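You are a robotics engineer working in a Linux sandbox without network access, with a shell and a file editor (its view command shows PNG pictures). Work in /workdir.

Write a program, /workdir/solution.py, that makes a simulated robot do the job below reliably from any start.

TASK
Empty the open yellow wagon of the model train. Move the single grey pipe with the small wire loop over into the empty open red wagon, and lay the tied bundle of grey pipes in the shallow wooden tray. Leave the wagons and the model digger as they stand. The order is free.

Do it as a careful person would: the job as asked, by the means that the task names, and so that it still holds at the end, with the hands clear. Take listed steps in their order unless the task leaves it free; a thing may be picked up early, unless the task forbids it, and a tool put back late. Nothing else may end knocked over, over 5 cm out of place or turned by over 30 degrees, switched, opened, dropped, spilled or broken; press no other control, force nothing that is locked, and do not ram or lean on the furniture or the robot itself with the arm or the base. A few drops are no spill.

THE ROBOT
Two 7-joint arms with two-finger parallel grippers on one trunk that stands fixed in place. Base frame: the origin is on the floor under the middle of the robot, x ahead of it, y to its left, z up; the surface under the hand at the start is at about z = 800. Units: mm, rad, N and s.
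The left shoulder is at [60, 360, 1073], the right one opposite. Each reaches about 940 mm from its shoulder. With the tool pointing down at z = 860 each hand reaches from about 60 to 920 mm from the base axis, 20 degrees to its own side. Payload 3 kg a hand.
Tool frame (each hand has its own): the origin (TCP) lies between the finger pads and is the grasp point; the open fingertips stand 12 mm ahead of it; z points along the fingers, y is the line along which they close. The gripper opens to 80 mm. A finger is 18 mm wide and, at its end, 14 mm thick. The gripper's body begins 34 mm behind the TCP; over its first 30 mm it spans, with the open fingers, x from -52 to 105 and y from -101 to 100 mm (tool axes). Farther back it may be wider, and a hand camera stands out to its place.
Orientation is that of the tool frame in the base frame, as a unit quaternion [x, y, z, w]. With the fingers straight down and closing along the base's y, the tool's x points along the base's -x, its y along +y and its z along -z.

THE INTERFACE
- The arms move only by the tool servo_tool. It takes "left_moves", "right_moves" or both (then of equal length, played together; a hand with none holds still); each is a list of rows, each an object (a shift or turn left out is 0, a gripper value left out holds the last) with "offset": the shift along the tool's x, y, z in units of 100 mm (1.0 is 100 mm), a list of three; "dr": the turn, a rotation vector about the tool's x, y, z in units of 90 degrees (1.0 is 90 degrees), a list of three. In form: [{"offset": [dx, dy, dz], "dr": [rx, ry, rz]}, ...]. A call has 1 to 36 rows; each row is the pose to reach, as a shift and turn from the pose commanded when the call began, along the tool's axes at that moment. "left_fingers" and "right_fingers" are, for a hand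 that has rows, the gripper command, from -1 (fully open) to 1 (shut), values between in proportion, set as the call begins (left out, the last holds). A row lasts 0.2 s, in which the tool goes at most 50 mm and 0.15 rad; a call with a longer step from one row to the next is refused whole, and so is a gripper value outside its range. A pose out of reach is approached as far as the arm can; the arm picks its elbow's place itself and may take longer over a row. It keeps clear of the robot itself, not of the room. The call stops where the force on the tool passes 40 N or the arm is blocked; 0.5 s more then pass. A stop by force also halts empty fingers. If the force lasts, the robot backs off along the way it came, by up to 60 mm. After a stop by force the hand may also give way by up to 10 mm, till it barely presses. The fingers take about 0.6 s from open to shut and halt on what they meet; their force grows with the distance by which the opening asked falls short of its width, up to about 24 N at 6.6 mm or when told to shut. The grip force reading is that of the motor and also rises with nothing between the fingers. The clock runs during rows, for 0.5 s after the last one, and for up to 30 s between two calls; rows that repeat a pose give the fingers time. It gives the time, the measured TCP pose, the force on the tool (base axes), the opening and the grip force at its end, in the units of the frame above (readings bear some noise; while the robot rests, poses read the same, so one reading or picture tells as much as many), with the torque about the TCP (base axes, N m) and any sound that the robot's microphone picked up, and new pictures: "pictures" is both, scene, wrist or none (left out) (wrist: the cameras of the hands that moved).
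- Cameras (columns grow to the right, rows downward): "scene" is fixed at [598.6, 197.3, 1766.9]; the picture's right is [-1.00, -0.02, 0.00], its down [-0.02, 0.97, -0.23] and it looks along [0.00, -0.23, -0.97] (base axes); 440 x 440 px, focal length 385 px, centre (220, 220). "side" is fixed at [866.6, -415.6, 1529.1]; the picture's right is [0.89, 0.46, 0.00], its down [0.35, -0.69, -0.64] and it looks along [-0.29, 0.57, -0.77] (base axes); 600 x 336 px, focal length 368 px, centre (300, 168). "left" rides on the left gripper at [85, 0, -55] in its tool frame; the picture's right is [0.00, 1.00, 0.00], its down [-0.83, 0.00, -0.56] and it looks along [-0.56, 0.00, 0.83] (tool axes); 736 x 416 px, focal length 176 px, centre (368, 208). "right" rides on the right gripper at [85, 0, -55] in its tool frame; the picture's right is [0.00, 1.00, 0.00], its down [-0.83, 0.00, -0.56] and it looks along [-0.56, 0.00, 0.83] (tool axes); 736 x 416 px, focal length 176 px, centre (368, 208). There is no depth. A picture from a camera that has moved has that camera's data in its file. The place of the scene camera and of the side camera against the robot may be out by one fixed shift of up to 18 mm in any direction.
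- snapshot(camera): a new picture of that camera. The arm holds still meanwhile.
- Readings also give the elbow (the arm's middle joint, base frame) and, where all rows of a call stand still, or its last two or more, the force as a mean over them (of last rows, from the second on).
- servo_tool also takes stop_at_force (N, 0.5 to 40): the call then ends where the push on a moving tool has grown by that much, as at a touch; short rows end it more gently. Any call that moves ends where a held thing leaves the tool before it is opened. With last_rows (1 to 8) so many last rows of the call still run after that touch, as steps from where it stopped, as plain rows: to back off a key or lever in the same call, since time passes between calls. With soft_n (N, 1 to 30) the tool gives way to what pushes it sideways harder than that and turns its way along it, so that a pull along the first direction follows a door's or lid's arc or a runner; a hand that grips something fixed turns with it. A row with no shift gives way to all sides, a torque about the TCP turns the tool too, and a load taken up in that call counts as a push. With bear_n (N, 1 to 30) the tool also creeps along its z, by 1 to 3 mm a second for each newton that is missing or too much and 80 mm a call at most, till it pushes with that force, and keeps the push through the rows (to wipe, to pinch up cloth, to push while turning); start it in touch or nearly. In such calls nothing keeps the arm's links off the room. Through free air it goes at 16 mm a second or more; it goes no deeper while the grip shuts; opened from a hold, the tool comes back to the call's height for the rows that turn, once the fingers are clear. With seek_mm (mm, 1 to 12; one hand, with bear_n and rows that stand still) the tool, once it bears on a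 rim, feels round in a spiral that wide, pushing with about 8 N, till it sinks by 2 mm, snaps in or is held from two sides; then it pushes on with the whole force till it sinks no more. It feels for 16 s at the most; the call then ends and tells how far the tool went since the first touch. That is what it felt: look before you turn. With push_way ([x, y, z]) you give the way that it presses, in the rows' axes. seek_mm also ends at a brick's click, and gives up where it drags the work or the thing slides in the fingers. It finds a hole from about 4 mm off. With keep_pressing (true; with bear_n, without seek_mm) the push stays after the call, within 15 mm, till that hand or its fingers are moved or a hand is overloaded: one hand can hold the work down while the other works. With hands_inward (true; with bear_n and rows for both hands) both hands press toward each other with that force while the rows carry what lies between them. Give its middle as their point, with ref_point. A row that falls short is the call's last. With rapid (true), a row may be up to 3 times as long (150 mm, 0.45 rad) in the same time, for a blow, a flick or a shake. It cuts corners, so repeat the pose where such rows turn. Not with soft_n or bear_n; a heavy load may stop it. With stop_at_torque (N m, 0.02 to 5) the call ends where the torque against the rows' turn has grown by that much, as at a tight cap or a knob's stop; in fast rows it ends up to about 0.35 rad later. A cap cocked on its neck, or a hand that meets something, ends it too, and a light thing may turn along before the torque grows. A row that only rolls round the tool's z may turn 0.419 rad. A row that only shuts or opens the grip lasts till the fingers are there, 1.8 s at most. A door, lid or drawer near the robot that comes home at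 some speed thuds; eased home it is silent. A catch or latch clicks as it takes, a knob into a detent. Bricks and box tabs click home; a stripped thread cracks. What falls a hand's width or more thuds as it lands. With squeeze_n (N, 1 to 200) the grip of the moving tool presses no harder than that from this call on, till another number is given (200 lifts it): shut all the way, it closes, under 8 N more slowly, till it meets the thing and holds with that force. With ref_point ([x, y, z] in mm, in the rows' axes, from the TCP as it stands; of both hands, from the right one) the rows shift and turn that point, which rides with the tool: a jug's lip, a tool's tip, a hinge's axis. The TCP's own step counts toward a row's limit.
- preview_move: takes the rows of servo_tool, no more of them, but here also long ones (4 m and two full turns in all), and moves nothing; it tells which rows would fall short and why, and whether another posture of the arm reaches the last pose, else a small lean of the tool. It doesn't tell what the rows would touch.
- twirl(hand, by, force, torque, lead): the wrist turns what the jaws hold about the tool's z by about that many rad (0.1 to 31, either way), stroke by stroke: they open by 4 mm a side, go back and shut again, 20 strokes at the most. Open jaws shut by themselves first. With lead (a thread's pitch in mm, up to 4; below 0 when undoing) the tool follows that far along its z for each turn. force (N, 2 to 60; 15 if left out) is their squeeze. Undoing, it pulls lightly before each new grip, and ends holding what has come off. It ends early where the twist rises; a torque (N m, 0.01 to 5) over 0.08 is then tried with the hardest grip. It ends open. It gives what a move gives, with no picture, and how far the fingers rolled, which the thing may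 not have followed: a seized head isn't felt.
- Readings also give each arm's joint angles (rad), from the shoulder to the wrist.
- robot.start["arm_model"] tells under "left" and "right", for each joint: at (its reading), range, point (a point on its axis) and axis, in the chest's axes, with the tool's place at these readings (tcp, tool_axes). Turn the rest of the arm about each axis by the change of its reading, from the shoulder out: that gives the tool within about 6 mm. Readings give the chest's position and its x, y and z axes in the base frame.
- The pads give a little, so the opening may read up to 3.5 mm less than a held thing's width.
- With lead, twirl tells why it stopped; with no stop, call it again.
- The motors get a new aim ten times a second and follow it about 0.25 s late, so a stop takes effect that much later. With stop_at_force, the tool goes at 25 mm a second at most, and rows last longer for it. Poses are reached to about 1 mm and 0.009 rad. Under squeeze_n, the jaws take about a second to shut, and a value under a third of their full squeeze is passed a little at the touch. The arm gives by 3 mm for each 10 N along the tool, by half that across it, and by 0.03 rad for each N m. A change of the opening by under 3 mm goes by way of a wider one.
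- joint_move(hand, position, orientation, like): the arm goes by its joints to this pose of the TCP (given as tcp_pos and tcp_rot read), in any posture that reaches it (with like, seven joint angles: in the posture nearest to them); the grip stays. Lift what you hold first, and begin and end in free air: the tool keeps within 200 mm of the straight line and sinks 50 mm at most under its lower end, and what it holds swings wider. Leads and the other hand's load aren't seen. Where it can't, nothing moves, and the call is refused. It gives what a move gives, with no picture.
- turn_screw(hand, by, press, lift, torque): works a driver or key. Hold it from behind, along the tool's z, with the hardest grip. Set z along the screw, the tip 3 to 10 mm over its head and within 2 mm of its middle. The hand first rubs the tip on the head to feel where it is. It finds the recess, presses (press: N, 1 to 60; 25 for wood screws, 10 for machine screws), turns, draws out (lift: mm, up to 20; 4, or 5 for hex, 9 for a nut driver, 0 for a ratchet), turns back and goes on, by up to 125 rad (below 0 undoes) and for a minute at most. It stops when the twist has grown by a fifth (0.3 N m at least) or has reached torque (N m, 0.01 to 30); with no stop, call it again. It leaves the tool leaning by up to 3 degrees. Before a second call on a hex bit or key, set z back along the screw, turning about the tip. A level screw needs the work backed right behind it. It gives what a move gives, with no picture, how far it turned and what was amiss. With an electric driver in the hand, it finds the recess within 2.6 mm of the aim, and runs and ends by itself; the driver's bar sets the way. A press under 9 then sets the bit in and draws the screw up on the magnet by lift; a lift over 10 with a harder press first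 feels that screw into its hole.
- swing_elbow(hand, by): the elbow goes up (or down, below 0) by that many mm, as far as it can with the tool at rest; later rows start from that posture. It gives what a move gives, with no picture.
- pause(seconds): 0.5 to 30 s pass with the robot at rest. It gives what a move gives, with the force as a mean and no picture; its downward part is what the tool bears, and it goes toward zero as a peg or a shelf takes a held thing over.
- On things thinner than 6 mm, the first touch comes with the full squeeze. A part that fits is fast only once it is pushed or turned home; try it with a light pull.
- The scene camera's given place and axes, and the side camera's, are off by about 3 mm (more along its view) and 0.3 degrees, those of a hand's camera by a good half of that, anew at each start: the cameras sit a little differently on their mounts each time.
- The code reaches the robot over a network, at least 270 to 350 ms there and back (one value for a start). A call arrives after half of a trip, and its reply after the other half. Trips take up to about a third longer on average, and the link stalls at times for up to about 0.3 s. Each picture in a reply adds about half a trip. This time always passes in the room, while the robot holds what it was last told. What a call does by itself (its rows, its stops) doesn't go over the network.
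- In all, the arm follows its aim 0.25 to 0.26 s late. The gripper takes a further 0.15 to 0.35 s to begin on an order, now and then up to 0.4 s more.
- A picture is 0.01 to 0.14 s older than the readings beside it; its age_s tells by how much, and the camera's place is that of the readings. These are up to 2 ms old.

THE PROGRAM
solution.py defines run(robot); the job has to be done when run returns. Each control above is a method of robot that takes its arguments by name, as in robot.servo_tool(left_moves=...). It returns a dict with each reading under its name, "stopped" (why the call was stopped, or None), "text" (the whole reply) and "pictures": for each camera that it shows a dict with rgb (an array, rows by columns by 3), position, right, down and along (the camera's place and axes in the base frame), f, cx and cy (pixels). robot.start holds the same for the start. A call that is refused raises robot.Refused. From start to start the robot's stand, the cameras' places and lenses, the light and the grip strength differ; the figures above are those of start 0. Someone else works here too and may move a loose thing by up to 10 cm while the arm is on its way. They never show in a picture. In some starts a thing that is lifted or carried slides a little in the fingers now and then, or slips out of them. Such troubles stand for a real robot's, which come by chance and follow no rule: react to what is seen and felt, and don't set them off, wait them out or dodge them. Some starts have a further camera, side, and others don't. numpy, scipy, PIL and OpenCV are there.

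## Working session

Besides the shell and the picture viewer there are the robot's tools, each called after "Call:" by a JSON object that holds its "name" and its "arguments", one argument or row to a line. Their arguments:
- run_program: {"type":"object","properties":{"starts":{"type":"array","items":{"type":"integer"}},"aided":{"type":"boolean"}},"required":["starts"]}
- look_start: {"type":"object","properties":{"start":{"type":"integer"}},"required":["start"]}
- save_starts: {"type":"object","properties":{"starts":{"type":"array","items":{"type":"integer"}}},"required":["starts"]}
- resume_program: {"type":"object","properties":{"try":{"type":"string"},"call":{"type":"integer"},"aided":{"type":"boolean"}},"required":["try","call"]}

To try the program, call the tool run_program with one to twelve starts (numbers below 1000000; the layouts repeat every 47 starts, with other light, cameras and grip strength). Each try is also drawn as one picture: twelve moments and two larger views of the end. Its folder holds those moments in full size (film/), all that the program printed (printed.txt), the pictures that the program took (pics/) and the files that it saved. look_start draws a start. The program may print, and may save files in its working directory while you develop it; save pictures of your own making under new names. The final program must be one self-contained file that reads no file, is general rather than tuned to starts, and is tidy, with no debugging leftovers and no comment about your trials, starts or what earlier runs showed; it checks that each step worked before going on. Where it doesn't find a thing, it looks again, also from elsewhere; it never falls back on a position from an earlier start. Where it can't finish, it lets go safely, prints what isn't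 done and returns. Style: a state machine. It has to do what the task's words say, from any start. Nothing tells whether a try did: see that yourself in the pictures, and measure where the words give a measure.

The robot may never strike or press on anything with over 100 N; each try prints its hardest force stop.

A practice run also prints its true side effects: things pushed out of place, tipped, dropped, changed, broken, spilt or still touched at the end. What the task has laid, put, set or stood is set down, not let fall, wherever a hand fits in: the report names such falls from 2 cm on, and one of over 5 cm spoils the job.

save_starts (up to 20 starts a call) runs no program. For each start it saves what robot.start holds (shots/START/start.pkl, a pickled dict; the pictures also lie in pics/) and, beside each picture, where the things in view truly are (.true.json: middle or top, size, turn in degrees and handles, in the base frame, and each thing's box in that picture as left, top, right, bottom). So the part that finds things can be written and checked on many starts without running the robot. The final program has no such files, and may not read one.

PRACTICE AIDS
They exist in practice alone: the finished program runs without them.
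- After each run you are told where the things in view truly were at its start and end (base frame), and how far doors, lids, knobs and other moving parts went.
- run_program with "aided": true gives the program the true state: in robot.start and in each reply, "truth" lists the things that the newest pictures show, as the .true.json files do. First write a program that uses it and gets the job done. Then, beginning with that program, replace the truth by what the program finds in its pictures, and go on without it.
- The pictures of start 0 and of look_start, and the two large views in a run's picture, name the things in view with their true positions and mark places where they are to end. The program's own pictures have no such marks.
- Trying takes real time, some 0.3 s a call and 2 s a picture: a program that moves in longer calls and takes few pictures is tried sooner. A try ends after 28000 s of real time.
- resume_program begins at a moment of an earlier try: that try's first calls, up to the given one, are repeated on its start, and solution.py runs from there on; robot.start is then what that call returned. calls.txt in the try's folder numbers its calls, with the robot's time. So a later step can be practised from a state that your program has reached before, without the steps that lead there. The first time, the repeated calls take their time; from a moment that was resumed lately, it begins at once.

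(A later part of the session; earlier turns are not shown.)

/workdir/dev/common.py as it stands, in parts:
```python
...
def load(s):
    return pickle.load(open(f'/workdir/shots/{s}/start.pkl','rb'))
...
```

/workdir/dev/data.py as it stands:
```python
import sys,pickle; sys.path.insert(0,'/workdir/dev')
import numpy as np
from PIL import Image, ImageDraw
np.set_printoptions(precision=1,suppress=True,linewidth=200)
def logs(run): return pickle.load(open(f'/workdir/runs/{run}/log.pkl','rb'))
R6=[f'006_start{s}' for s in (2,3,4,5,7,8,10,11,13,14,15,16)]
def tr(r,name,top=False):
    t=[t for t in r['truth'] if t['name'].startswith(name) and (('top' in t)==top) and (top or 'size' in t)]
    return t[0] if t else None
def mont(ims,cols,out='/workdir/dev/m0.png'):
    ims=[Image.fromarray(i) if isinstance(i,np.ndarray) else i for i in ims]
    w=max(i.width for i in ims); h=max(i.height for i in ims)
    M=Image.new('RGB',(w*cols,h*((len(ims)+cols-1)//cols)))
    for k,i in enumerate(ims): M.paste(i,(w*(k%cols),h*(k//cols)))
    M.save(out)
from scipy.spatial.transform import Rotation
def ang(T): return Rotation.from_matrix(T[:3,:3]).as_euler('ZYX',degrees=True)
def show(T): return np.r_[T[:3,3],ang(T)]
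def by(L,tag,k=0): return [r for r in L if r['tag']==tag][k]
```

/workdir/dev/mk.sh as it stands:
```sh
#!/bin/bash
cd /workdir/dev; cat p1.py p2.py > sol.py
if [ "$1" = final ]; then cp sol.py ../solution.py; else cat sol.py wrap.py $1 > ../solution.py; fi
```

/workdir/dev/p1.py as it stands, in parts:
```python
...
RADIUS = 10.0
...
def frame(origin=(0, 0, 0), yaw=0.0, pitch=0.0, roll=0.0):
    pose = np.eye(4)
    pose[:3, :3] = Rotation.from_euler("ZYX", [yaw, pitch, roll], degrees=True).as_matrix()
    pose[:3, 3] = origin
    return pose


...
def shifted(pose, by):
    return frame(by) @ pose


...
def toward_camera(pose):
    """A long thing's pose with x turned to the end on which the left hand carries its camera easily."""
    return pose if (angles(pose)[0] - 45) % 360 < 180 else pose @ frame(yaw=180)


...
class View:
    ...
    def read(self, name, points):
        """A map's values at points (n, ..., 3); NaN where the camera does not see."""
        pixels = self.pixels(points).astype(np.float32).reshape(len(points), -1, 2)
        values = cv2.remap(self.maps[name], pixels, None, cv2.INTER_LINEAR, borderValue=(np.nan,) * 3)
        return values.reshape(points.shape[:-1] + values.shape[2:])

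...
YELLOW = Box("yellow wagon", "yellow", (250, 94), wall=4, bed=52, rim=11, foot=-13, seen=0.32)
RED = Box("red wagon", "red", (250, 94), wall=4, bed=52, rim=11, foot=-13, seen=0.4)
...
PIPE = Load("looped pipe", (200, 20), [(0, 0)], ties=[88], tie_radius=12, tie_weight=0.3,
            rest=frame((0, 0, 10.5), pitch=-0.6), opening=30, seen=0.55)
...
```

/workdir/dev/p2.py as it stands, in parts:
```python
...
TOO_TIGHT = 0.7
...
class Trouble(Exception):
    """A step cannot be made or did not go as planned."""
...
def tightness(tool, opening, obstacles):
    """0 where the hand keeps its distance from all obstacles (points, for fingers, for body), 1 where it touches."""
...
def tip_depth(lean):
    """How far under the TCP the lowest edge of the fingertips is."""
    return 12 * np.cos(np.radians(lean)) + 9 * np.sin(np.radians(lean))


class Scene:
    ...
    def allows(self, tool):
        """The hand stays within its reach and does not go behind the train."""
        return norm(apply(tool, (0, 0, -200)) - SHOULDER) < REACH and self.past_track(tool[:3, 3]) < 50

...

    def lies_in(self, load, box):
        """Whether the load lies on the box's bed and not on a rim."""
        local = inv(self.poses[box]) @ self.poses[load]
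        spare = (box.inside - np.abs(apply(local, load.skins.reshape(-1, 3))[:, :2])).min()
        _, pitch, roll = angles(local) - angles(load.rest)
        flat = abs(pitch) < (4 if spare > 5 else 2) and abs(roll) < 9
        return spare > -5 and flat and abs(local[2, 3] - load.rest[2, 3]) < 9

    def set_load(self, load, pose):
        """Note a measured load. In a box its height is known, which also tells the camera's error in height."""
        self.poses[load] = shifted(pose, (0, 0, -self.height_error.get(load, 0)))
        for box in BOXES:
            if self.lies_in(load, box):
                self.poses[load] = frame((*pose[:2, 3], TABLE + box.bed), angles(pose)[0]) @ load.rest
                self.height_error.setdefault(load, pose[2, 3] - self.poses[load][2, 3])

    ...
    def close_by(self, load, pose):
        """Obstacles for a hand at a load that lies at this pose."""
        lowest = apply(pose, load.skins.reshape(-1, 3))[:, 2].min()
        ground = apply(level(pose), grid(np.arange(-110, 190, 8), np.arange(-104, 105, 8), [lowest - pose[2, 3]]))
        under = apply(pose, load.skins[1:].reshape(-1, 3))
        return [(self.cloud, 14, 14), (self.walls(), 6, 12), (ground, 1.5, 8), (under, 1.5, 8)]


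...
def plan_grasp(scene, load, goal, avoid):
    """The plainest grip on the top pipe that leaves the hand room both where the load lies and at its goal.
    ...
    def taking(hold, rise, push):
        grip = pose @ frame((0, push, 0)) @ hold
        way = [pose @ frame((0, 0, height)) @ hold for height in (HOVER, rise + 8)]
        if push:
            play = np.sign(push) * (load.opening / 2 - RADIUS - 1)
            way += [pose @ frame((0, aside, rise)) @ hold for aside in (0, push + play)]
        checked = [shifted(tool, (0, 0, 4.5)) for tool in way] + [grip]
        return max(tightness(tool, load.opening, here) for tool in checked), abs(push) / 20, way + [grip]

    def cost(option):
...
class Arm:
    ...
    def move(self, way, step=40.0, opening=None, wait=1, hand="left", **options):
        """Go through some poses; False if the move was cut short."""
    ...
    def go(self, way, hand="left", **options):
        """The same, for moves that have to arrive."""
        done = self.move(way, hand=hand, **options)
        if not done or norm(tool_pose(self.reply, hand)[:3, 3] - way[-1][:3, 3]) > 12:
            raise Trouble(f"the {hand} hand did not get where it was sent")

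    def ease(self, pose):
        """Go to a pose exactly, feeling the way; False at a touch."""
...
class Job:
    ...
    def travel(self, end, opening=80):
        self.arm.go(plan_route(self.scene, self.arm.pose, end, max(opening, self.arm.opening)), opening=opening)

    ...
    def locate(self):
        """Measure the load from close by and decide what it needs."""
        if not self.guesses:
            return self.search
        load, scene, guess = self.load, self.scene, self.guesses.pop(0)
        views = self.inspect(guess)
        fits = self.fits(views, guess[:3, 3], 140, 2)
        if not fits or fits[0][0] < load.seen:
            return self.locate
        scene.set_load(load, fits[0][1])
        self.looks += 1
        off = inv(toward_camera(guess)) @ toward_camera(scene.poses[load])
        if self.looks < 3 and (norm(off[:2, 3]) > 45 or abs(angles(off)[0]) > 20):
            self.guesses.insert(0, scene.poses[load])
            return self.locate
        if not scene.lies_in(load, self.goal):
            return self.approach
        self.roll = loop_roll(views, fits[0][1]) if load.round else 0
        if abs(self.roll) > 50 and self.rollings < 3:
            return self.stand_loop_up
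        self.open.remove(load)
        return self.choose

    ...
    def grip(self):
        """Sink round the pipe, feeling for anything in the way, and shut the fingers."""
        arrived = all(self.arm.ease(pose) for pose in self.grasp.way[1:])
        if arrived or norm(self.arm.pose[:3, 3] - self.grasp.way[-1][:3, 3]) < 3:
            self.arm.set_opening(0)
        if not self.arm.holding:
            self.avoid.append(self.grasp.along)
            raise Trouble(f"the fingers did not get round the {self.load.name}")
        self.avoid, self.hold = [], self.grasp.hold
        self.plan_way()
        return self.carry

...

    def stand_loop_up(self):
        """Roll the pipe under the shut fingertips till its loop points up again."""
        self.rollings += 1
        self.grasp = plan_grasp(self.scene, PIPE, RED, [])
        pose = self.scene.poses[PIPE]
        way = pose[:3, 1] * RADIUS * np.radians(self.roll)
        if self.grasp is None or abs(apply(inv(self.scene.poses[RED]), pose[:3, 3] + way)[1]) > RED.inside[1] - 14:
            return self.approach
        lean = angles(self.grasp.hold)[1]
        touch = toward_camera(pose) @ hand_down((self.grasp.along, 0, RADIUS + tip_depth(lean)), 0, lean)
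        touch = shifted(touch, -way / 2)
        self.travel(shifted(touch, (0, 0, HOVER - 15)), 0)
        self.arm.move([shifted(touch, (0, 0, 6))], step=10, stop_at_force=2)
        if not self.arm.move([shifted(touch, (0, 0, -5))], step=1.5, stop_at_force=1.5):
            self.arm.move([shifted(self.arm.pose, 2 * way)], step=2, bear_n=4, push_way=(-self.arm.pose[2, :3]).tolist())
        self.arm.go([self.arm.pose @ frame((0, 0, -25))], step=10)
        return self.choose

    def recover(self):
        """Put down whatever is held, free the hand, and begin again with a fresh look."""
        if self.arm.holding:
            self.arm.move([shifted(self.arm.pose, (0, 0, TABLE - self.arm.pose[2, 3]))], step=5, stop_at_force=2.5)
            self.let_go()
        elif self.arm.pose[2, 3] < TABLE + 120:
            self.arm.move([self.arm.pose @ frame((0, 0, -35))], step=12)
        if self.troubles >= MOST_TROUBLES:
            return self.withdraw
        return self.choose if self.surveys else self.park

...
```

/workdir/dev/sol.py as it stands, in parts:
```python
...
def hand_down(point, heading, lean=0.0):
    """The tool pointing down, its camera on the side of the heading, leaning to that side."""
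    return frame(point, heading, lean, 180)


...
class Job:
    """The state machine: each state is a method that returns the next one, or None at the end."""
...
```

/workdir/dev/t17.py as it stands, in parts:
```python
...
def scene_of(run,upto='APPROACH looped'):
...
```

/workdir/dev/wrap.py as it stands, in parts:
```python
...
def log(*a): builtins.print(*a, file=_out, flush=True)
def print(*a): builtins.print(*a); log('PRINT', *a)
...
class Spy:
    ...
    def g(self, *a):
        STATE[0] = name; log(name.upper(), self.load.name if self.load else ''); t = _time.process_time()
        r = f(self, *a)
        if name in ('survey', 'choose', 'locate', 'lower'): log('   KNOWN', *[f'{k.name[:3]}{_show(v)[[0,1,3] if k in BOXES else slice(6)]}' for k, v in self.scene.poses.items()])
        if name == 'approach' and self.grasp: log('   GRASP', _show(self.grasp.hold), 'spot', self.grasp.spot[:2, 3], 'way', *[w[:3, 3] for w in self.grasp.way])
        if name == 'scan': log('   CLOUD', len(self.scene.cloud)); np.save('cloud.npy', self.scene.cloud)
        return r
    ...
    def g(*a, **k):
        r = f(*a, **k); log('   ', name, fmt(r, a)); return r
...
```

View /workdir/dev/m0.png

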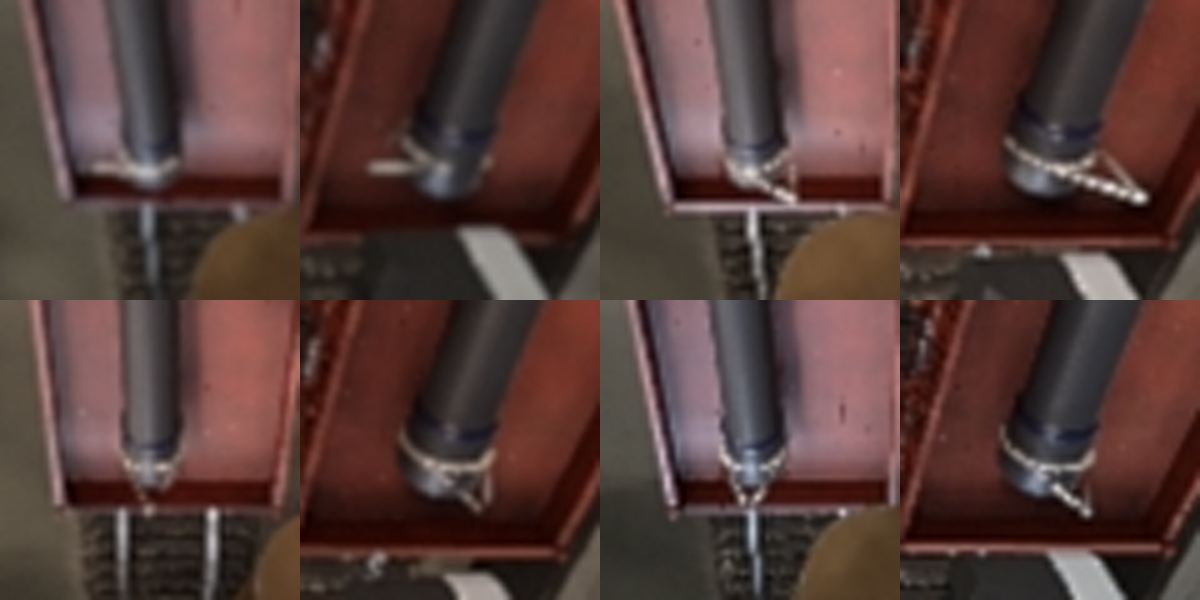

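```bash
cd /workdir/dev; python - <<'E'
a=open('p1.py').read(); b=open('p2.py').read()
def rep(s,o,n):
    assert s.count(o)==1,(s.count(o),o); return s.replace(o,n)
b=rep(b,"""        checked = [shifted(tool, (0, 0, 4.5)) for tool in way] + [grip]
        return max(tightness(tool, load.opening, here) for tool in checked), abs(push) / 20, way + [grip]
""","""        checked = [(shifted(tool, (0, 0, 4.5)), load.opening) for tool in way] + [(grip, load.opening), (grip, 0)]
        return max(tightness(tool, opening, here) for tool, opening in checked), abs(push) / 20, way + [grip]
""")
b=rep(b,"""        if not self.arm.holding:
            self.avoid.append(self.grasp.along)
            raise Trouble(f"the fingers did not get round the {self.load.name}")
""","""        if not self.arm.holding or self.arm.opening > 2 * RADIUS + 1.2:
            self.avoid.append(self.grasp.along)
            raise Trouble(f"the fingers did not get round the {self.load.name} alone")
""")
open('p1.py','w').write(a); open('p2.py','w').write(b)
E
./mk.sh; cat > t21.py <<'E'
from t17 import *
from multiprocessing import Pool
sc=scene_of('014_start0'); Y=sc.poses[YELLOW][:3,3]; R=sc.poses[RED][:3,3]
cases=[(744+dx,y,862.5,yaw) for y in (240,215) for dx,yaw in ((32,-90),(25,-90),(10,-90),(-10,-90),(-25,-90),(-32,-90),(0,-103),(0,-77),(-20,-96),(20,-84))]
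cases+=[(744+dx,-70,862.5,-90) for dx in (-32,-15,0,15,32)]+[(744+dx,y,873.5,-90) for dx in (-30,0,30) for y in (130,70,10)]
def f(c):
    sc.poses[PIPE]=frame(c[:3],c[3]); t=time.time(); g=plan_grasp(sc,PIPE,RED,[])
    if g is None: return f'{c} None {time.time()-t:.0f}s'
    push=(inv(toward_camera(sc.poses[PIPE]))@g.way[-1]@inv(g.hold))[1,3]
    return f'{c} {show(g.hold)[[0,2,4,5]]} push {push:.0f} -> x {g.way[-1][0,3]:.0f} spot {g.spot[:2,3]} {time.time()-t:.0f}s'
with Pool(8) as p: print('\n'.join(p.map(f,cases,1)))
E
nproc; OMP_NUM_THREADS=1 python t21.py
```

```text
2
(776, 240, 862.5, -90) [ 78.   6.  14. 180.] push 24 -> x 752 spot [11.  8.] 33s
(769, 240, 862.5, -90) [ 78.   6.  14. 180.] push 16 -> x 753 spot [11.  8.] 17s
(754, 240, 862.5, -90) [ 78.   6.  14. 180.] push 0 -> x 754 spot [11.  8.] 11s
(734, 240, 862.5, -90) [ 78.   6.  14. 180.] push -4 -> x 738 spot [11.  8.] 11s
(719, 240, 862.5, -90) [ 78.   6.  14. 180.] push -20 -> x 739 spot [11.  8.] 19s
(712, 240, 862.5, -90) [ 78.   6.  14. 180.] push -28 -> x 740 spot [11.  8.] 23s
(744, 240, 862.5, -103) [ 78.    7.5  13.9 173.8] push 16 -> x 745 spot [11.  8.] 99s
(744, 240, 862.5, -77) [ 78.   6.  14. 180.] push -16 -> x 742 spot [11.  8.] 17s
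(724, 240, 862.5, -96) [ 84.   6.  14. 180.] push -8 -> x 741 spot [6. 8.] 57s
(764, 240, 862.5, -84) [ 78.   6.  14. 180.] push 4 -> x 752 spot [11.  8.] 11s
(776, 215, 862.5, -90) [ 78.    7.5  13.9 173.8] push 28 -> x 747 spot [11.  8.] 119s
(769, 215, 862.5, -90) [ 78.    7.5  13.9 173.8] push 28 -> x 740 spot [11.  8.] 115s
(754, 215, 862.5, -90) [ 78.    7.5  13.9 173.8] push 16 -> x 737 spot [11.  8.] 103s
(734, 215, 862.5, -90) [ 78.    7.5  13.9 173.8] push -4 -> x 737 spot [11.  8.] 99s
(719, 215, 862.5, -90) [ 78.    7.5  13.9 173.8] push -20 -> x 738 spot [11.  8.] 110s
(712, 215, 862.5, -90) [ 78.    7.5  13.9 173.8] push -28 -> x 739 spot [11.  8.] 111s
(744, 215, 862.5, -103) [ 78.    7.5  13.9 173.8] push 24 -> x 737 spot [11.  8.] 110s
(744, 215, 862.5, -77) [ 78.   6.  14. 180.] push -16 -> x 742 spot [11.  8.] 11s
(724, 215, 862.5, -96) [ 78.    7.5  13.9 173.8] push -8 -> x 739 spot [11.  8.] 98s
(764, 215, 862.5, -84) [ 78.    7.5  13.9 173.8] push 8 -> x 747 spot [11.  8.] 83s
(712, -70, 862.5, -90) [ 84.   6.  14. 180.] push -24 -> x 736 spot [6. 8.] 42s
(729, -70, 862.5, -90) [ 84.   6.  14. 180.] push -8 -> x 737 spot [6. 8.] 38s
(744, -70, 862.5, -90) [ 84.   6.  14. 180.] push 0 -> x 744 spot [6. 8.] 43s
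(759, -70, 862.5, -90) [ 84.   6.  14. 180.] push 4 -> x 755 spot [6. 8.] 84s
(776, -70, 862.5, -90) [ 84.   6.  14. 180.] push 24 -> x 752 spot [6. 8.] 83s
(714, 130, 873.5, -90) [ 78.   6.  14. 180.] push -24 -> x 738 spot [11.  8.] 19s
(714, 70, 873.5, -90) [ 78.   6.  14. 180.] push -24 -> x 738 spot [11.  8.] 17s
(714, 10, 873.5, -90) [ 78.   6.  14. 180.] push 0 -> x 714 spot [11.  8.] 8s
(744, 130, 873.5, -90) [ 78.   6.  14. 180.] push 0 -> x 744 spot [11.  8.] 10s
(744, 70, 873.5, -90) [ 78.   6.  14. 180.] push 0 -> x 744 spot [11.  8.] 8s
(744, 10, 873.5, -90) [ 78.   6.  14. 180.] push 0 -> x 744 spot [11.  8.] 10s
(774, 130, 873.5, -90) [ 84.   6.   7. 180.] push 20 -> x 754 spot [11.  8.] 30s
(774, 70, 873.5, -90) [ 84.   6.   7. 180.] push 20 -> x 754 spot [11.  8.] 29s
(774, 10, 873.5, -90) [ 78.   6.  14. 180.] push 24 -> x 750 spot [11.  8.] 16s
```

```bash
cd /workdir/dev; cat > inj2.py <<'E'
import os
def prelude(job):
    """Dev only: roll the placed pipe on purpose."""
    start = int(os.getcwd().split('start')[-1])
    todo = [[72, -72, -72, 72], [-72, 72, 72, -72], [36, 72, -108, -36], [-36, -72, 108, 36]][start % 4]
    real = loop_roll
    def fake(views, pose):
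        real(views, pose); job.rollings = 0
        log('   FORCED', todo[:1])
        if todo: job.wanted = todo.pop(0); return 99
        return 0
    globals()['loop_roll'] = fake
    roll = Job.stand_loop_up
    def rolling(self):
        self.roll = self.wanted; return roll(self)
    Job.stand_loop_up = rolling
E
./mk.sh inj2.py
```

```text
(no output)
```

Call:
{"name": "run_program", "arguments": {
  "starts": [24,25,26,27],
  "aided": true
}}

```text
start 24: the program ran to its end; ended at 363 s after 141 calls; force stops 0; side effects: none; picture: runs/017_start24/film.png
truly, at the start (base frame, mm): pipe with the small wire loop middle [763.0, 245.0, 871.0], turned -90.0 degrees; red wagon bed top [744.0, -76.0, 852.0], turned -90.0 degrees; tied bundle of pipes middle [727.0, 234.0, 872.0], turned -90.0 degrees; pipe tray top [500.0, -100.0, 803.0], turned -90.0 degrees; lifting hook middle [758.0, -57.0, 983.0], turned to -0.0 degrees (shut 0.0, open 70.0); bucket link middle [770.0, -59.0, 1012.0], turned to 0.0 degrees (shut 0.0, open 80.0); digger coupler middle [777.0, -61.0, 996.0], turned to -0.0 degrees (shut 0.0, open 22.0); bucket rocker middle [782.0, -62.0, 1019.0], turned to -0.0 degrees (shut 0.0, open 80.0); brown digger bucket middle [781.0, -62.0, 969.0], turned -117.0 degrees; servo push rod middle [800.0, -82.0, 1043.0], turned to 0.0 degrees (shut 0.0, open 80.0); yellow wagon middle [744.0, 228.0, 840.0], turned -90.0 degrees; digger stick middle [821.0, -73.0, 1053.0], turned to -0.0 degrees (shut 0.0, open 28.0); red wagon coupling loop middle [744.0, -221.0, 833.0], turned to -0.0 degrees (shut 0.0, open 50.0); red wagon middle [744.0, -75.0, 840.0], turned -90.0 degrees; red wagon first wheelset middle [744.0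, -191.0, 823.0], turned to 0.0 degrees (shut 0.0, open 360.0); pipe tray middle [500.0, -100.0, 810.0], turned -90.0 degrees
truly, at the end (base frame, mm): pipe with the small wire loop middle [749.0, -63.0, 871.0], turned -89.0 degrees; red wagon bed top [744.0, -74.0, 852.0], turned -90.0 degrees; tied bundle of pipes middle [500.0, -100.0, 824.0], turned -90.0 degrees; pipe tray top [500.0, -100.0, 803.0], turned -90.0 degrees; pipe tray middle [500.0, -100.0, 810.0], turned -90.0 degrees; bucket link middle [770.0, -59.0, 1012.0], turned to 0.0 degrees (shut 0.0, open 80.0); yellow wagon middle [744.0, 228.0, 840.0], turned -90.0 degrees; digger coupler middle [777.0, -61.0, 996.0], turned to -0.1 degrees (shut 0.0, open 22.0); bucket rocker middle [782.0, -62.0, 1019.0], turned to -0.1 degrees (shut 0.0, open 80.0); yellow wagon coupling loop middle [744.0, 81.0, 833.0], turned to -0.0 degrees (shut 0.0, open 50.0); yellow wagon first wheelset middle [744.0, 112.0, 823.0], turned to 0.6 degrees (shut 0.0, open 360.0); brown digger bucket middle [781.0, -62.0, 969.0], turned -117.0 degrees; red wagon fourth wheelset middle [744.0, 40.0, 823.0], turned to -8.1 degrees (shut 0.0, open 360.0); servo push rod middle [800.0, -82.0, 1042.0], turned to 0.1 degrees (shut 0.0, open 80.0); yellow wagon third wheelset middle [744.0, 289.0, 823.0], turned to 0.6 degrees (shut 0.0, open 360.0); red wagon third wheelset middle [744.0, -12.0, 823.0], turned to -8.1 degrees (shut 0.0, open 360.0)
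truly, parts that move: lifting hook turns from 0 (shut) to 70 (open) degrees: -0 at the start, -0 to -0 on the way, -0 at the end; bucket link turns from 0 (shut) to 80 (open) degrees: 0 at the start, 0 to 0 on the way, 0 at the end; digger coupler turns from 0 (shut) to 22 (open) degrees: -0 at the start, -0.1 to -0 on the way, -0.1 at the end; bucket rocker turns from 0 (shut) to 80 (open) degrees: -0 at the start, -0.1 to -0 on the way, -0.1 at the end; servo push rod turns from 0 (shut) to 80 (open) degrees: 0 at the start, 0 to 0.1 on the way, 0.1 at the end; digger stick turns from 0 (shut) to 28 (open) degrees: -0 at the start, -0.1 to -0 on the way, -0.1 at the end; red wagon coupling loop turns from 0 (shut) to 50 (open) degrees: -0 at the start, -0 to -0 on the way, -0 at the end; red wagon first wheelset turns from 0 (shut) to 360 (open) degrees: 0 at the start, -7.8 to 4.9 on the way, -7.8 at the end

start 25: the program ran to its end; ended at 345 s after 134 calls; force stops 0; side effects: looped pipe tipped; picture: runs/017_start25/film.png
truly, at the start (base frame, mm): pipe with the small wire loop middle [763.0, 195.0, 871.0], turned -90.0 degrees; red wagon bed top [744.0, -126.0, 852.0], turned -90.0 degrees; tied bundle of pipes middle [727.0, 183.0, 872.0], turned -90.0 degrees; pipe tray top [500.0, -150.0, 803.0], turned -90.0 degrees; pipe tray middle [500.0, -150.0, 810.0], turned -90.0 degrees; lifting hook middle [758.0, -107.0, 983.0], turned to -0.0 degrees (shut 0.0, open 70.0); bucket link middle [770.0, -110.0, 1012.0], turned to 0.0 degrees (shut 0.0, open 80.0); brown digger bucket middle [781.0, -113.0, 969.0], turned -117.0 degrees; digger coupler middle [777.0, -111.0, 996.0], turned to -0.0 degrees (shut 0.0, open 22.0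); bucket rocker middle [782.0, -113.0, 1019.0], turned to -0.0 degrees (shut 0.0, open 80.0); red wagon coupling loop middle [744.0, -272.0, 833.0], turned to -0.0 degrees (shut 0.0, open 50.0); red wagon first wheelset middle [744.0, -241.0, 823.0], turned to 0.0 degrees (shut 0.0, open 360.0); servo push rod middle [800.0, -132.0, 1043.0], turned to 0.0 degrees (shut 0.0, open 80.0); yellow wagon middle [744.0, 178.0, 840.0], turned -90.0 degrees; red wagon second wheelset middle [744.0, -188.0, 823.0], turned to 0.0 degrees (shut 0.0, open 360.0); red wagon middle [744.0, -125.0, 840.0], turned -90.0 degrees
truly, at the end (base frame, mm): pipe with the small wire loop middle [756.0, -113.0, 865.0], turned -92.0 degrees; red wagon bed top [744.0, -126.0, 852.0], turned -90.0 degrees; tied bundle of pipes middle [499.0, -149.0, 824.0], turned -89.0 degrees; pipe tray top [500.0, -150.0, 803.0], turned -90.0 degrees; yellow wagon middle [744.0, 178.0, 840.0], turned -90.0 degrees; yellow wagon first wheelset middle [744.0, 62.0, 823.0], turned to 0.2 degrees (shut 0.0, open 360.0); yellow wagon third wheelset middle [744.0, 239.0, 823.0], turned to 0.2 degrees (shut 0.0, open 360.0); yellow wagon coupling loop middle [744.0, 31.0, 833.0], turned to -0.0 degrees (shut 0.0, open 50.0); bucket link middle [770.0, -110.0, 1012.0], turned to 0.0 degrees (shut 0.0, open 80.0); pipe tray middle [500.0, -150.0, 810.0], turned -90.0 degrees; digger coupler middle [777.0, -111.0, 996.0], turned to -0.1 degrees (shut 0.0, open 22.0); bucket rocker middle [782.0, -113.0, 1019.0], turned to -0.0 degrees (shut 0.0, open 80.0); brown digger bucket middle [781.0, -113.0, 969.0], turned -117.0 degrees; red wagon fourth wheelset middle [744.0, -11.0, 823.0], turned to -3.4 degrees (shut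 0.0, open 360.0)
truly, parts that move: lifting hook turns from 0 (shut) to 70 (open) degrees: -0 at the start, -0 to -0 on the way, -0 at the end; bucket link turns from 0 (shut) to 80 (open) degrees: 0 at the start, 0 to 0 on the way, 0 at the end; digger coupler turns from 0 (shut) to 22 (open) degrees: -0 at the start, -0.1 to -0 on the way, -0.1 at the end; bucket rocker turns from 0 (shut) to 80 (open) degrees: -0 at the start, -0 to -0 on the way, -0 at the end; red wagon coupling loop turns from 0 (shut) to 50 (open) degrees: -0 at the start, -0 to -0 on the way, -0 at the end; red wagon first wheelset turns from 0 (shut) to 360 (open) degrees: 0 at the start, -2.9 to 2.9 on the way, -2.9 at the end; servo push rod turns from 0 (shut) to 80 (open) degrees: 0 at the start, 0 to 0 on the way, 0 at the end; red wagon second wheelset turns from 0 (shut) to 360 (open) degrees: 0 at the start, -3.4 to 3.1 on the way, -3.4 at the end
Trouble: there is no clear way for the hand.

start 26: the program ran to its end; ended at 371 s after 144 calls; force stops 0; side effects: none; picture: runs/017_start26/film.png
truly, at the start (base frame, mm): pipe with the small wire loop middle [663.0, 245.0, 871.0], turned -90.0 degrees; red wagon bed top [644.0, -76.0, 852.0], turned -90.0 degrees; tied bundle of pipes middle [627.0, 233.0, 872.0], turned -90.0 degrees; pipe tray top [400.0, -100.0, 803.0], turned -90.0 degrees; bucket link middle [670.0, -60.0, 1012.0], turned to 0.0 degrees (shut 0.0, open 80.0); bucket rocker middle [682.0, -63.0, 1019.0], turned to -0.0 degrees (shut 0.0, open 80.0); lifting hook middle [658.0, -57.0, 983.0], turned to -0.0 degrees (shut 0.0, open 70.0); servo push rod middle [700.0, -82.0, 1043.0], turned to 0.0 degrees (shut 0.0, open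 80.0); digger coupler middle [677.0, -61.0, 996.0], turned to -0.0 degrees (shut 0.0, open 22.0); digger stick middle [721.0, -73.0, 1053.0], turned to -0.0 degrees (shut 0.0, open 28.0); brown digger bucket middle [681.0, -63.0, 969.0], turned -117.0 degrees; stick push rod middle [756.0, -80.0, 1073.0], turned to 0.0 degrees (shut 0.0, open 80.0); stick servo horn middle [754.0, -81.0, 1048.0], turned to -0.0 degrees (shut 0.0, open 80.0); digger boom middle [767.0, -84.0, 991.0], turned to 20.0 degrees (shut 0.0, open 24.0); red wagon middle [644.0, -75.0, 840.0], turned -90.0 degrees; yellow wagon middle [644.0, 228.0, 840.0], turned -90.0 degrees
truly, at the end (base frame, mm): pipe with the small wire loop middle [626.0, -65.0, 869.0], turned -90.0 degrees; red wagon bed top [644.0, -77.0, 852.0], turned -90.0 degrees; tied bundle of pipes middle [401.0, -102.0, 824.0], turned -89.0 degrees; pipe tray top [400.0, -100.0, 803.0], turned -90.0 degrees; bucket link middle [670.0, -60.0, 1012.0], turned to 0.0 degrees (shut 0.0, open 80.0); bucket rocker middle [682.0, -63.0, 1019.0], turned to -0.0 degrees (shut 0.0, open 80.0); digger coupler middle [677.0, -61.0, 996.0], turned to -0.0 degrees (shut 0.0, open 22.0); brown digger bucket middle [681.0, -63.0, 969.0], turned -117.0 degrees; yellow wagon middle [644.0, 228.0, 840.0], turned -90.0 degrees; yellow wagon coupling loop middle [644.0, 81.0, 833.0], turned to -0.0 degrees (shut 0.0, open 50.0); yellow wagon first wheelset middle [644.0, 112.0, 823.0], turned to 0.5 degrees (shut 0.0, open 360.0); servo push rod middle [700.0, -82.0, 1042.0], turned to 0.0 degrees (shut 0.0, open 80.0); digger stick middle [721.0, -73.0, 1053.0], turned to -0.1 degrees (shut 0.0, open 28.0); red wagon fourth wheelset middle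 [644.0, 38.0, 823.0], turned to 1.5 degrees (shut 0.0, open 360.0); green locomotive middle [644.0, -619.0, 871.0], turned -90.0 degrees; red wagon third wheelset middle [644.0, -14.0, 823.0], turned to 1.5 degrees (shut 0.0, open 360.0)
truly, parts that move: bucket link turns from 0 (shut) to 80 (open) degrees: 0 at the start, 0 to 0 on the way, 0 at the end; bucket rocker turns from 0 (shut) to 80 (open) degrees: -0 at the start, -0 to -0 on the way, -0 at the end; lifting hook turns from 0 (shut) to 70 (open) degrees: -0 at the start, -0 to -0 on the way, -0 at the end; servo push rod turns from 0 (shut) to 80 (open) degrees: 0 at the start, 0 to 0 on the way, 0 at the end; digger coupler turns from 0 (shut) to 22 (open) degrees: -0 at the start, -0 to -0 on the way, -0 at the end; digger stick turns from 0 (shut) to 28 (open) degrees: -0 at the start, -0.1 to -0 on the way, -0.1 at the end; stick push rod turns from 0 (shut) to 80 (open) degrees: 0 at the start, 0 to 0 on the way, 0 at the end; stick servo horn turns from 0 (shut) to 80 (open) degrees: -0 at the start, -0.1 to -0 on the way, -0.1 at the end

start 27: the program ran to its end; ended at 392 s after 160 calls; force stops 0; side effects: none; picture: runs/017_start27/film.png
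truly, at the start (base frame, mm): pipe with the small wire loop middle [713.0, 245.0, 871.0], turned -90.0 degrees; red wagon bed top [694.0, -76.0, 852.0], turned -90.0 degrees; tied bundle of pipes middle [677.0, 234.0, 872.0], turned -90.0 degrees; pipe tray top [450.0, -100.0, 803.0], turned -90.0 degrees; pipe tray middle [450.0, -100.0, 810.0], turned -90.0 degrees; lifting hook middle [708.0, -57.0, 983.0], turned to -0.0 degrees (shut 0.0, open 70.0); bucket link middle [720.0, -59.0, 1012.0], turned to 0.0 degrees (shut 0.0, open 80.0); brown digger bucket middle [731.0, -62.0, 969.0], turned -117.0 degrees; digger coupler middle [727.0, -61.0, 996.0], turned to -0.0 degrees (shut 0.0, open 22.0); yellow wagon fourth wheelset middle [694.0, 341.0, 823.0], turned to -0.0 degrees (shut 0.0, open 360.0); bucket rocker middle [732.0, -62.0, 1019.0], turned to -0.0 degrees (shut 0.0, open 80.0); red wagon coupling loop middle [694.0, -221.0, 833.0], turned to -0.0 degrees (shut 0.0, open 50.0); red wagon first wheelset middle [694.0, -191.0, 823.0], turned to 0.0 degrees (shut 0.0, open 360.0); yellow wagon third wheelset middle [694.0, 289.0, 823.0], turned to -0.0 degrees (shut 0.0, open 360.0); red wagon second wheelset middle [694.0, -138.0, 823.0], turned to 0.0 degrees (shut 0.0, open 360.0); servo push rod middle [750.0, -82.0, 1043.0], turned to 0.0 degrees (shut 0.0, open 80.0)
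truly, at the end (base frame, mm): pipe with the small wire loop middle [707.0, -64.0, 869.0], turned -93.0 degrees; red wagon bed top [694.0, -77.0, 852.0], turned -90.0 degrees; tied bundle of pipes middle [450.0, -99.0, 824.0], turned -89.0 degrees; pipe tray top [450.0, -100.0, 803.0], turned -90.0 degrees; bucket link middle [720.0, -59.0, 1012.0], turned to 0.0 degrees (shut 0.0, open 80.0); bucket rocker middle [732.0, -62.0, 1019.0], turned to -0.0 degrees (shut 0.0, open 80.0); digger coupler middle [727.0, -61.0, 996.0], turned to -0.0 degrees (shut 0.0, open 22.0); yellow wagon middle [694.0, 228.0, 840.0], turned -90.0 degrees; brown digger bucket middle [731.0, -62.0, 969.0], turned -117.0 degrees; yellow wagon coupling loop middle [694.0, 82.0, 833.0], turned to -0.0 degrees (shut 0.0, open 50.0); yellow wagon first wheelset middle [694.0, 112.0, 823.0], turned to 0.2 degrees (shut 0.0, open 360.0); servo push rod middle [750.0, -82.0, 1042.0], turned to 0.0 degrees (shut 0.0, open 80.0); red wagon fourth wheelset middle [694.0, 37.0, 823.0], turned to 2.3 degrees (shut 0.0, open 360.0); pipe tray middle [450.0, -100.0, 810.0], turned -90.0 degrees; digger stick middle [771.0, -73.0, 1053.0], turned to -0.1 degrees (shut 0.0, open 28.0); yellow wagon third wheelset middle [694.0, 289.0, 823.0], turned to 0.2 degrees (shut 0.0, open 360.0)
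truly, parts that move: lifting hook turns from 0 (shut) to 70 (open) degrees: -0 at the start, -0 to -0 on the way, -0 at the end; bucket link turns from 0 (shut) to 80 (open) degrees: 0 at the start, 0 to 0 on the way, 0 at the end; digger coupler turns from 0 (shut) to 22 (open) degrees: -0 at the start, -0 to -0 on the way, -0 at the end; yellow wagon fourth wheelset turns from 0 (shut) to 360 (open) degrees: -0 at the start, -0 to 0.2 on the way, 0.2 at the end; bucket rocker turns from 0 (shut) to 80 (open) degrees: -0 at the start, -0 to -0 on the way, -0 at the end; red wagon coupling loop turns from 0 (shut) to 50 (open) degrees: -0 at the start, -0 to -0 on the way, -0 at the end; red wagon first wheelset turns from 0 (shut) to 360 (open) degrees: 0 at the start, 0 to 2.3 on the way, 2.3 at the end; yellow wagon third wheelset turns from 0 (shut) to 360 (open) degrees: -0 at the start, -0 to 0.2 on the way, 0.2 at the end
Trouble: the tied bundle slipped out of the fingers.
```

```bash
cd /workdir; cut -c1-140 runs/017_start24/out.txt | awk '/FORCED/{f=1} f' | head -24;  for s in 24 25 26 27; do echo == $s; cut -c1-140 runs/017_start$s/out.txt | awk '/loop_roll/{f=1} f' | grep -E "FORCED|loop_roll|TRUTH pipe|TRUTH red|PRINT|STAND" | sed 's/ *TRUTH pipe with the small wire loop//; s/  */ /g; s/STAND_LOOP_UP looped pipe/S/' | tr '\n' ';' | sed 's/ loop_roll/\n roll/g'; echo; done
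```

```text
   FORCED [72]
   KNOWN yel[743.  227.3 -89.9] red[742.8 -76.8 -89.8] woo[500.  -97.1 -89.7] tie[499.9 -98.  833.  -89.7  -1.2   0. ] loo[743.4 -66.9 862.5
STAND_LOOP_UP looped pipe
  101 move t226.6 [ 735.8   18.4  915.6   90.7   14.6 -179.9] o0.1 g33.7 F[0.9, 0.7, -0.4] 
  102 moveG t228.6 [ 736.1   16.9  891.7   90.7   14.6 -179.9] o0.1 g32.6 F[0.2, 0.5, 0.3] 
  103 moveG t230.8 [ 736.8   16.   885.4   90.2   14.7 -179.9] o0.1 g33.2 F[-0.9, 0.2, -0.4] stopped in row 7 (left hand): the force on the 
  104 move t234.4 [761.5  15.3 885.6  90.2  14.7 179.9] o0.1 g32.9 F[-1.1, 0.7, 3.5] 
      TRUTH pipe with the small wire loop [767.0, -67.0, 871.0] -90.0 6
  105 move t236.0 [ 761.    22.   907.7   90.2   14.7 -179.9] o0.1 g34.1 F[-0.4, -0.5, 0.1] 
      TRUTH pipe with the small wire loop [765.0, -65.0, 871.0] -90.0 0
CHOOSE looped pipe
   KNOWN yel[743.  227.3 -89.9] red[742.8 -76.8 -89.8] woo[500.  -97.1 -89.7] tie[499.9 -98.  833.  -89.7  -1.2   0. ] loo[743.4 -66.9 862.5
LOCATE looped pipe
  106 move t238.7 [765.9  54.1 998.   90.5   0.1 179.6] o80.1 g0.1 F[-0.3, -0.1, -0.3] 
  107 look t239.8 [766.1  53.6 997.9  90.5   0.2 179.6] o80.1 g0.0 F[0.2, 0.1, -0.5] 
  108 move t243.0 [ 599.7  -67.6  997.6   90.6   -0.4 -179.8] o80.1 g0.1 F[0.7, -0.6, -1.1] 
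  109 look t244.1 [ 599.9  -67.3  998.    90.6   -0.3 -179.8] o80.1 g0.0 F[1.0, 0.3, 0.7] 
    find_box red [743.  -76.8 -90. ] 0.66 0.66
    find_load [765.1 -65.2 861.7 -90.   -0.7   0. ] 1.10 1.10 1.01 1.00 0.99 0.90
    loop_roll 0
   FORCED [-72]
   KNOWN yel[743.  227.3 -89.9] red[743.  -76.8 -90. ] woo[500.  -97.1 -89.7] tie[499.9 -98.  833.  -89.7  -1.2   0. ] loo[765.1 -65.2 862.5
STAND_LOOP_UP looped pipe
  110 move t260.9 [770.9  16.3 914.3  90.2  14.8 179.9] o0.0 g33.2 F[0.3, 0.2, 0.0] 
== 24

 roll 0; FORCED [72];S; [767.0, -67.0, 871.0] -90.0 6; [765.0, -65.0, 871.0] -90.0 0;
 roll 0; FORCED [-72];S; [742.0, -66.0, 869.0] -89.0 36; [742.0, -64.0, 869.0] -89.0 36; TRUTH red wagon [744.0, -74.0, 840.0] -90.0 0;
 roll 30; FORCED [-72];S; [722.0, -65.0, 862.0] -89.0 92; [726.0, -64.0, 865.0] -89.0 72;
 roll 72; FORCED [72];S; [748.0, -64.0, 871.0] -89.0 5; [749.0, -63.0, 871.0] -89.0 0;
 roll 0; FORCED [];
== 25

 roll 0; FORCED [-72];S; [713.0, -117.0, 866.0] -89.0 65; [711.0, -117.0, 865.0] -89.0 72;
 roll 66; FORCED [72];S; [735.0, -116.0, 865.0] -90.0 69; [734.0, -115.0, 865.0] -90.0 72;
 roll 66; FORCED [72];S; [756.0, -114.0, 865.0] -92.0 71;
 roll 72; FORCED [-72];S;PRINT Trouble: there is no clear way for the hand.;
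 roll 0; FORCED [];
== 26

 roll 0; FORCED [36];S; [645.0, -67.0, 871.0] -92.0 1;
 roll 0; FORCED [72];S; [668.0, -67.0, 867.0] -92.0 63; [670.0, -66.0, 865.0] -92.0 72;
 roll -72; FORCED [-108];S; [637.0, -66.0, 869.0] -91.0 36;
 roll -30; FORCED [-36];S; [626.0, -65.0, 869.0] -90.0 35;
 roll 0; FORCED [];
== 27

 roll -30; FORCED [-36];S; [682.0, -64.0, 869.0] -87.0 35;
 roll -30; FORCED [-72];S; [690.0, -65.0, 869.0] -92.0 36; [699.0, -64.0, 869.0] -87.0 36; [698.0, -64.0, 898.0] -87.0 34; [692.0, -65.0, 903.0] -90.0 34; [691.0, -65.0, 879.0] -90.0 34; [692.0, -65.0, 870.0] -90.0 34; [692.0, -65.0, 869.0] -90.0 36;
 roll -36; FORCED [108];S; [717.0, -66.0, 860.0] -90.0 123; [699.0, -63.0, 869.0] -91.0 36; TRUTH red wagon [694.0, -75.0, 840.0] -90.0 0;
 roll 0; FORCED [36];S; [708.0, -65.0, 869.0] -93.0 37;
 roll -30; FORCED [];
```

```bash
cd /workdir/dev; python - <<'E'
b=open('p2.py').read()
i=b.index("    def stand_loop_up(self):"); j=b.index("    def recover(self):")
b=b[:i]+'''    def stand_loop_up(self):
        """Roll the pipe a little under the shut fingertips; they bear on its leading side, or it would slide."""
        self.rollings += 1
        scene, pose = self.scene, toward_camera(self.scene.poses[PIPE])
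        side = np.sign(self.roll * pose[:3, 1] @ scene.poses[PIPE][:3, 1])
        touch = pose @ frame(roll=-10 * side) @ hand_down((86, -3 * side, RADIUS + tip_depth(21)), 0, 21)
        stroke = pose[:3, 1] * 15 * side
        end, above = shifted(touch, stroke), frame((0, 0, -20))
        tools, obstacles = (touch, touch @ above, end, end @ above), scene.close_by(PIPE, pose)
        cramped = any(tightness(tool, 0, obstacles) > TOO_TIGHT or not scene.allows(tool) for tool in tools)
        if cramped or not scene.lies_in(PIPE, RED, shifted(pose, stroke * 1.5)):
            return self.approach
        self.travel(touch @ above, 0)
        self.arm.ease(shifted(touch, (0, 0, 5)))
        if not self.arm.move([shifted(touch, (0, 0, -5))], step=1.5, stop_at_force=1.5):
            down = -self.arm.pose[2, :3]
            self.arm.move([shifted(self.arm.pose, stroke)], step=1, bear_n=2.5, push_way=down.tolist())
        self.arm.go([self.arm.pose @ above], step=10)
        return self.choose

'''+b[j:]
def rep(s,o,n):
    assert s.count(o)==1,(s.count(o),o); return s.replace(o,n)
b=rep(b,'''    def lies_in(self, load, box):
        """Whether the load lies on the box's bed and not on a rim."""
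        local = inv(self.poses[box]) @ self.poses[load]
''','''    def lies_in(self, load, box, pose):
        """Whether a load at this pose lies on the box's bed and not on a rim."""
        local = inv(self.poses[box]) @ pose
''')
b=rep(b,"if self.lies_in(load, box):","if self.lies_in(load, box, self.poses[load]):")
b=rep(b,"if not scene.lies_in(load, self.goal):","if not scene.lies_in(load, self.goal, scene.poses[load]):")
open('p2.py','w').write(b)
s=open('inj2.py').read()
s=rep(s,"[[72, -72, -72, 72], [-72, 72, 72, -72], [36, 72, -108, -36], [-36, -72, 108, 36]][start % 4]","[[1, 1, -1, -1, -1, -1, 1, 1], [-1, -1, 1, 1, 1, 1, -1, -1]][start % 2]")
open('inj2.py','w').write(s)
E
./mk.sh inj2.py; cat > rolls.sh <<'E'
for d in /workdir/runs/$1_start*; do echo == $d; cut -c1-140 $d/out.txt | awk '/loop_roll/{f=1} f' | grep -E "FORCED|loop_roll|TRUTH pipe|TRUTH red|PRINT|APPROACH" | sed 's/ *TRUTH pipe with the small wire loop//; s/  */ /g; s/\.0//g; s/APPROACH looped pipe/A/; s/FORCED/F/' | tr '\n' ';' | sed 's/ loop_roll/\n roll/g'; echo; done
E
```

```text
(no output)
```

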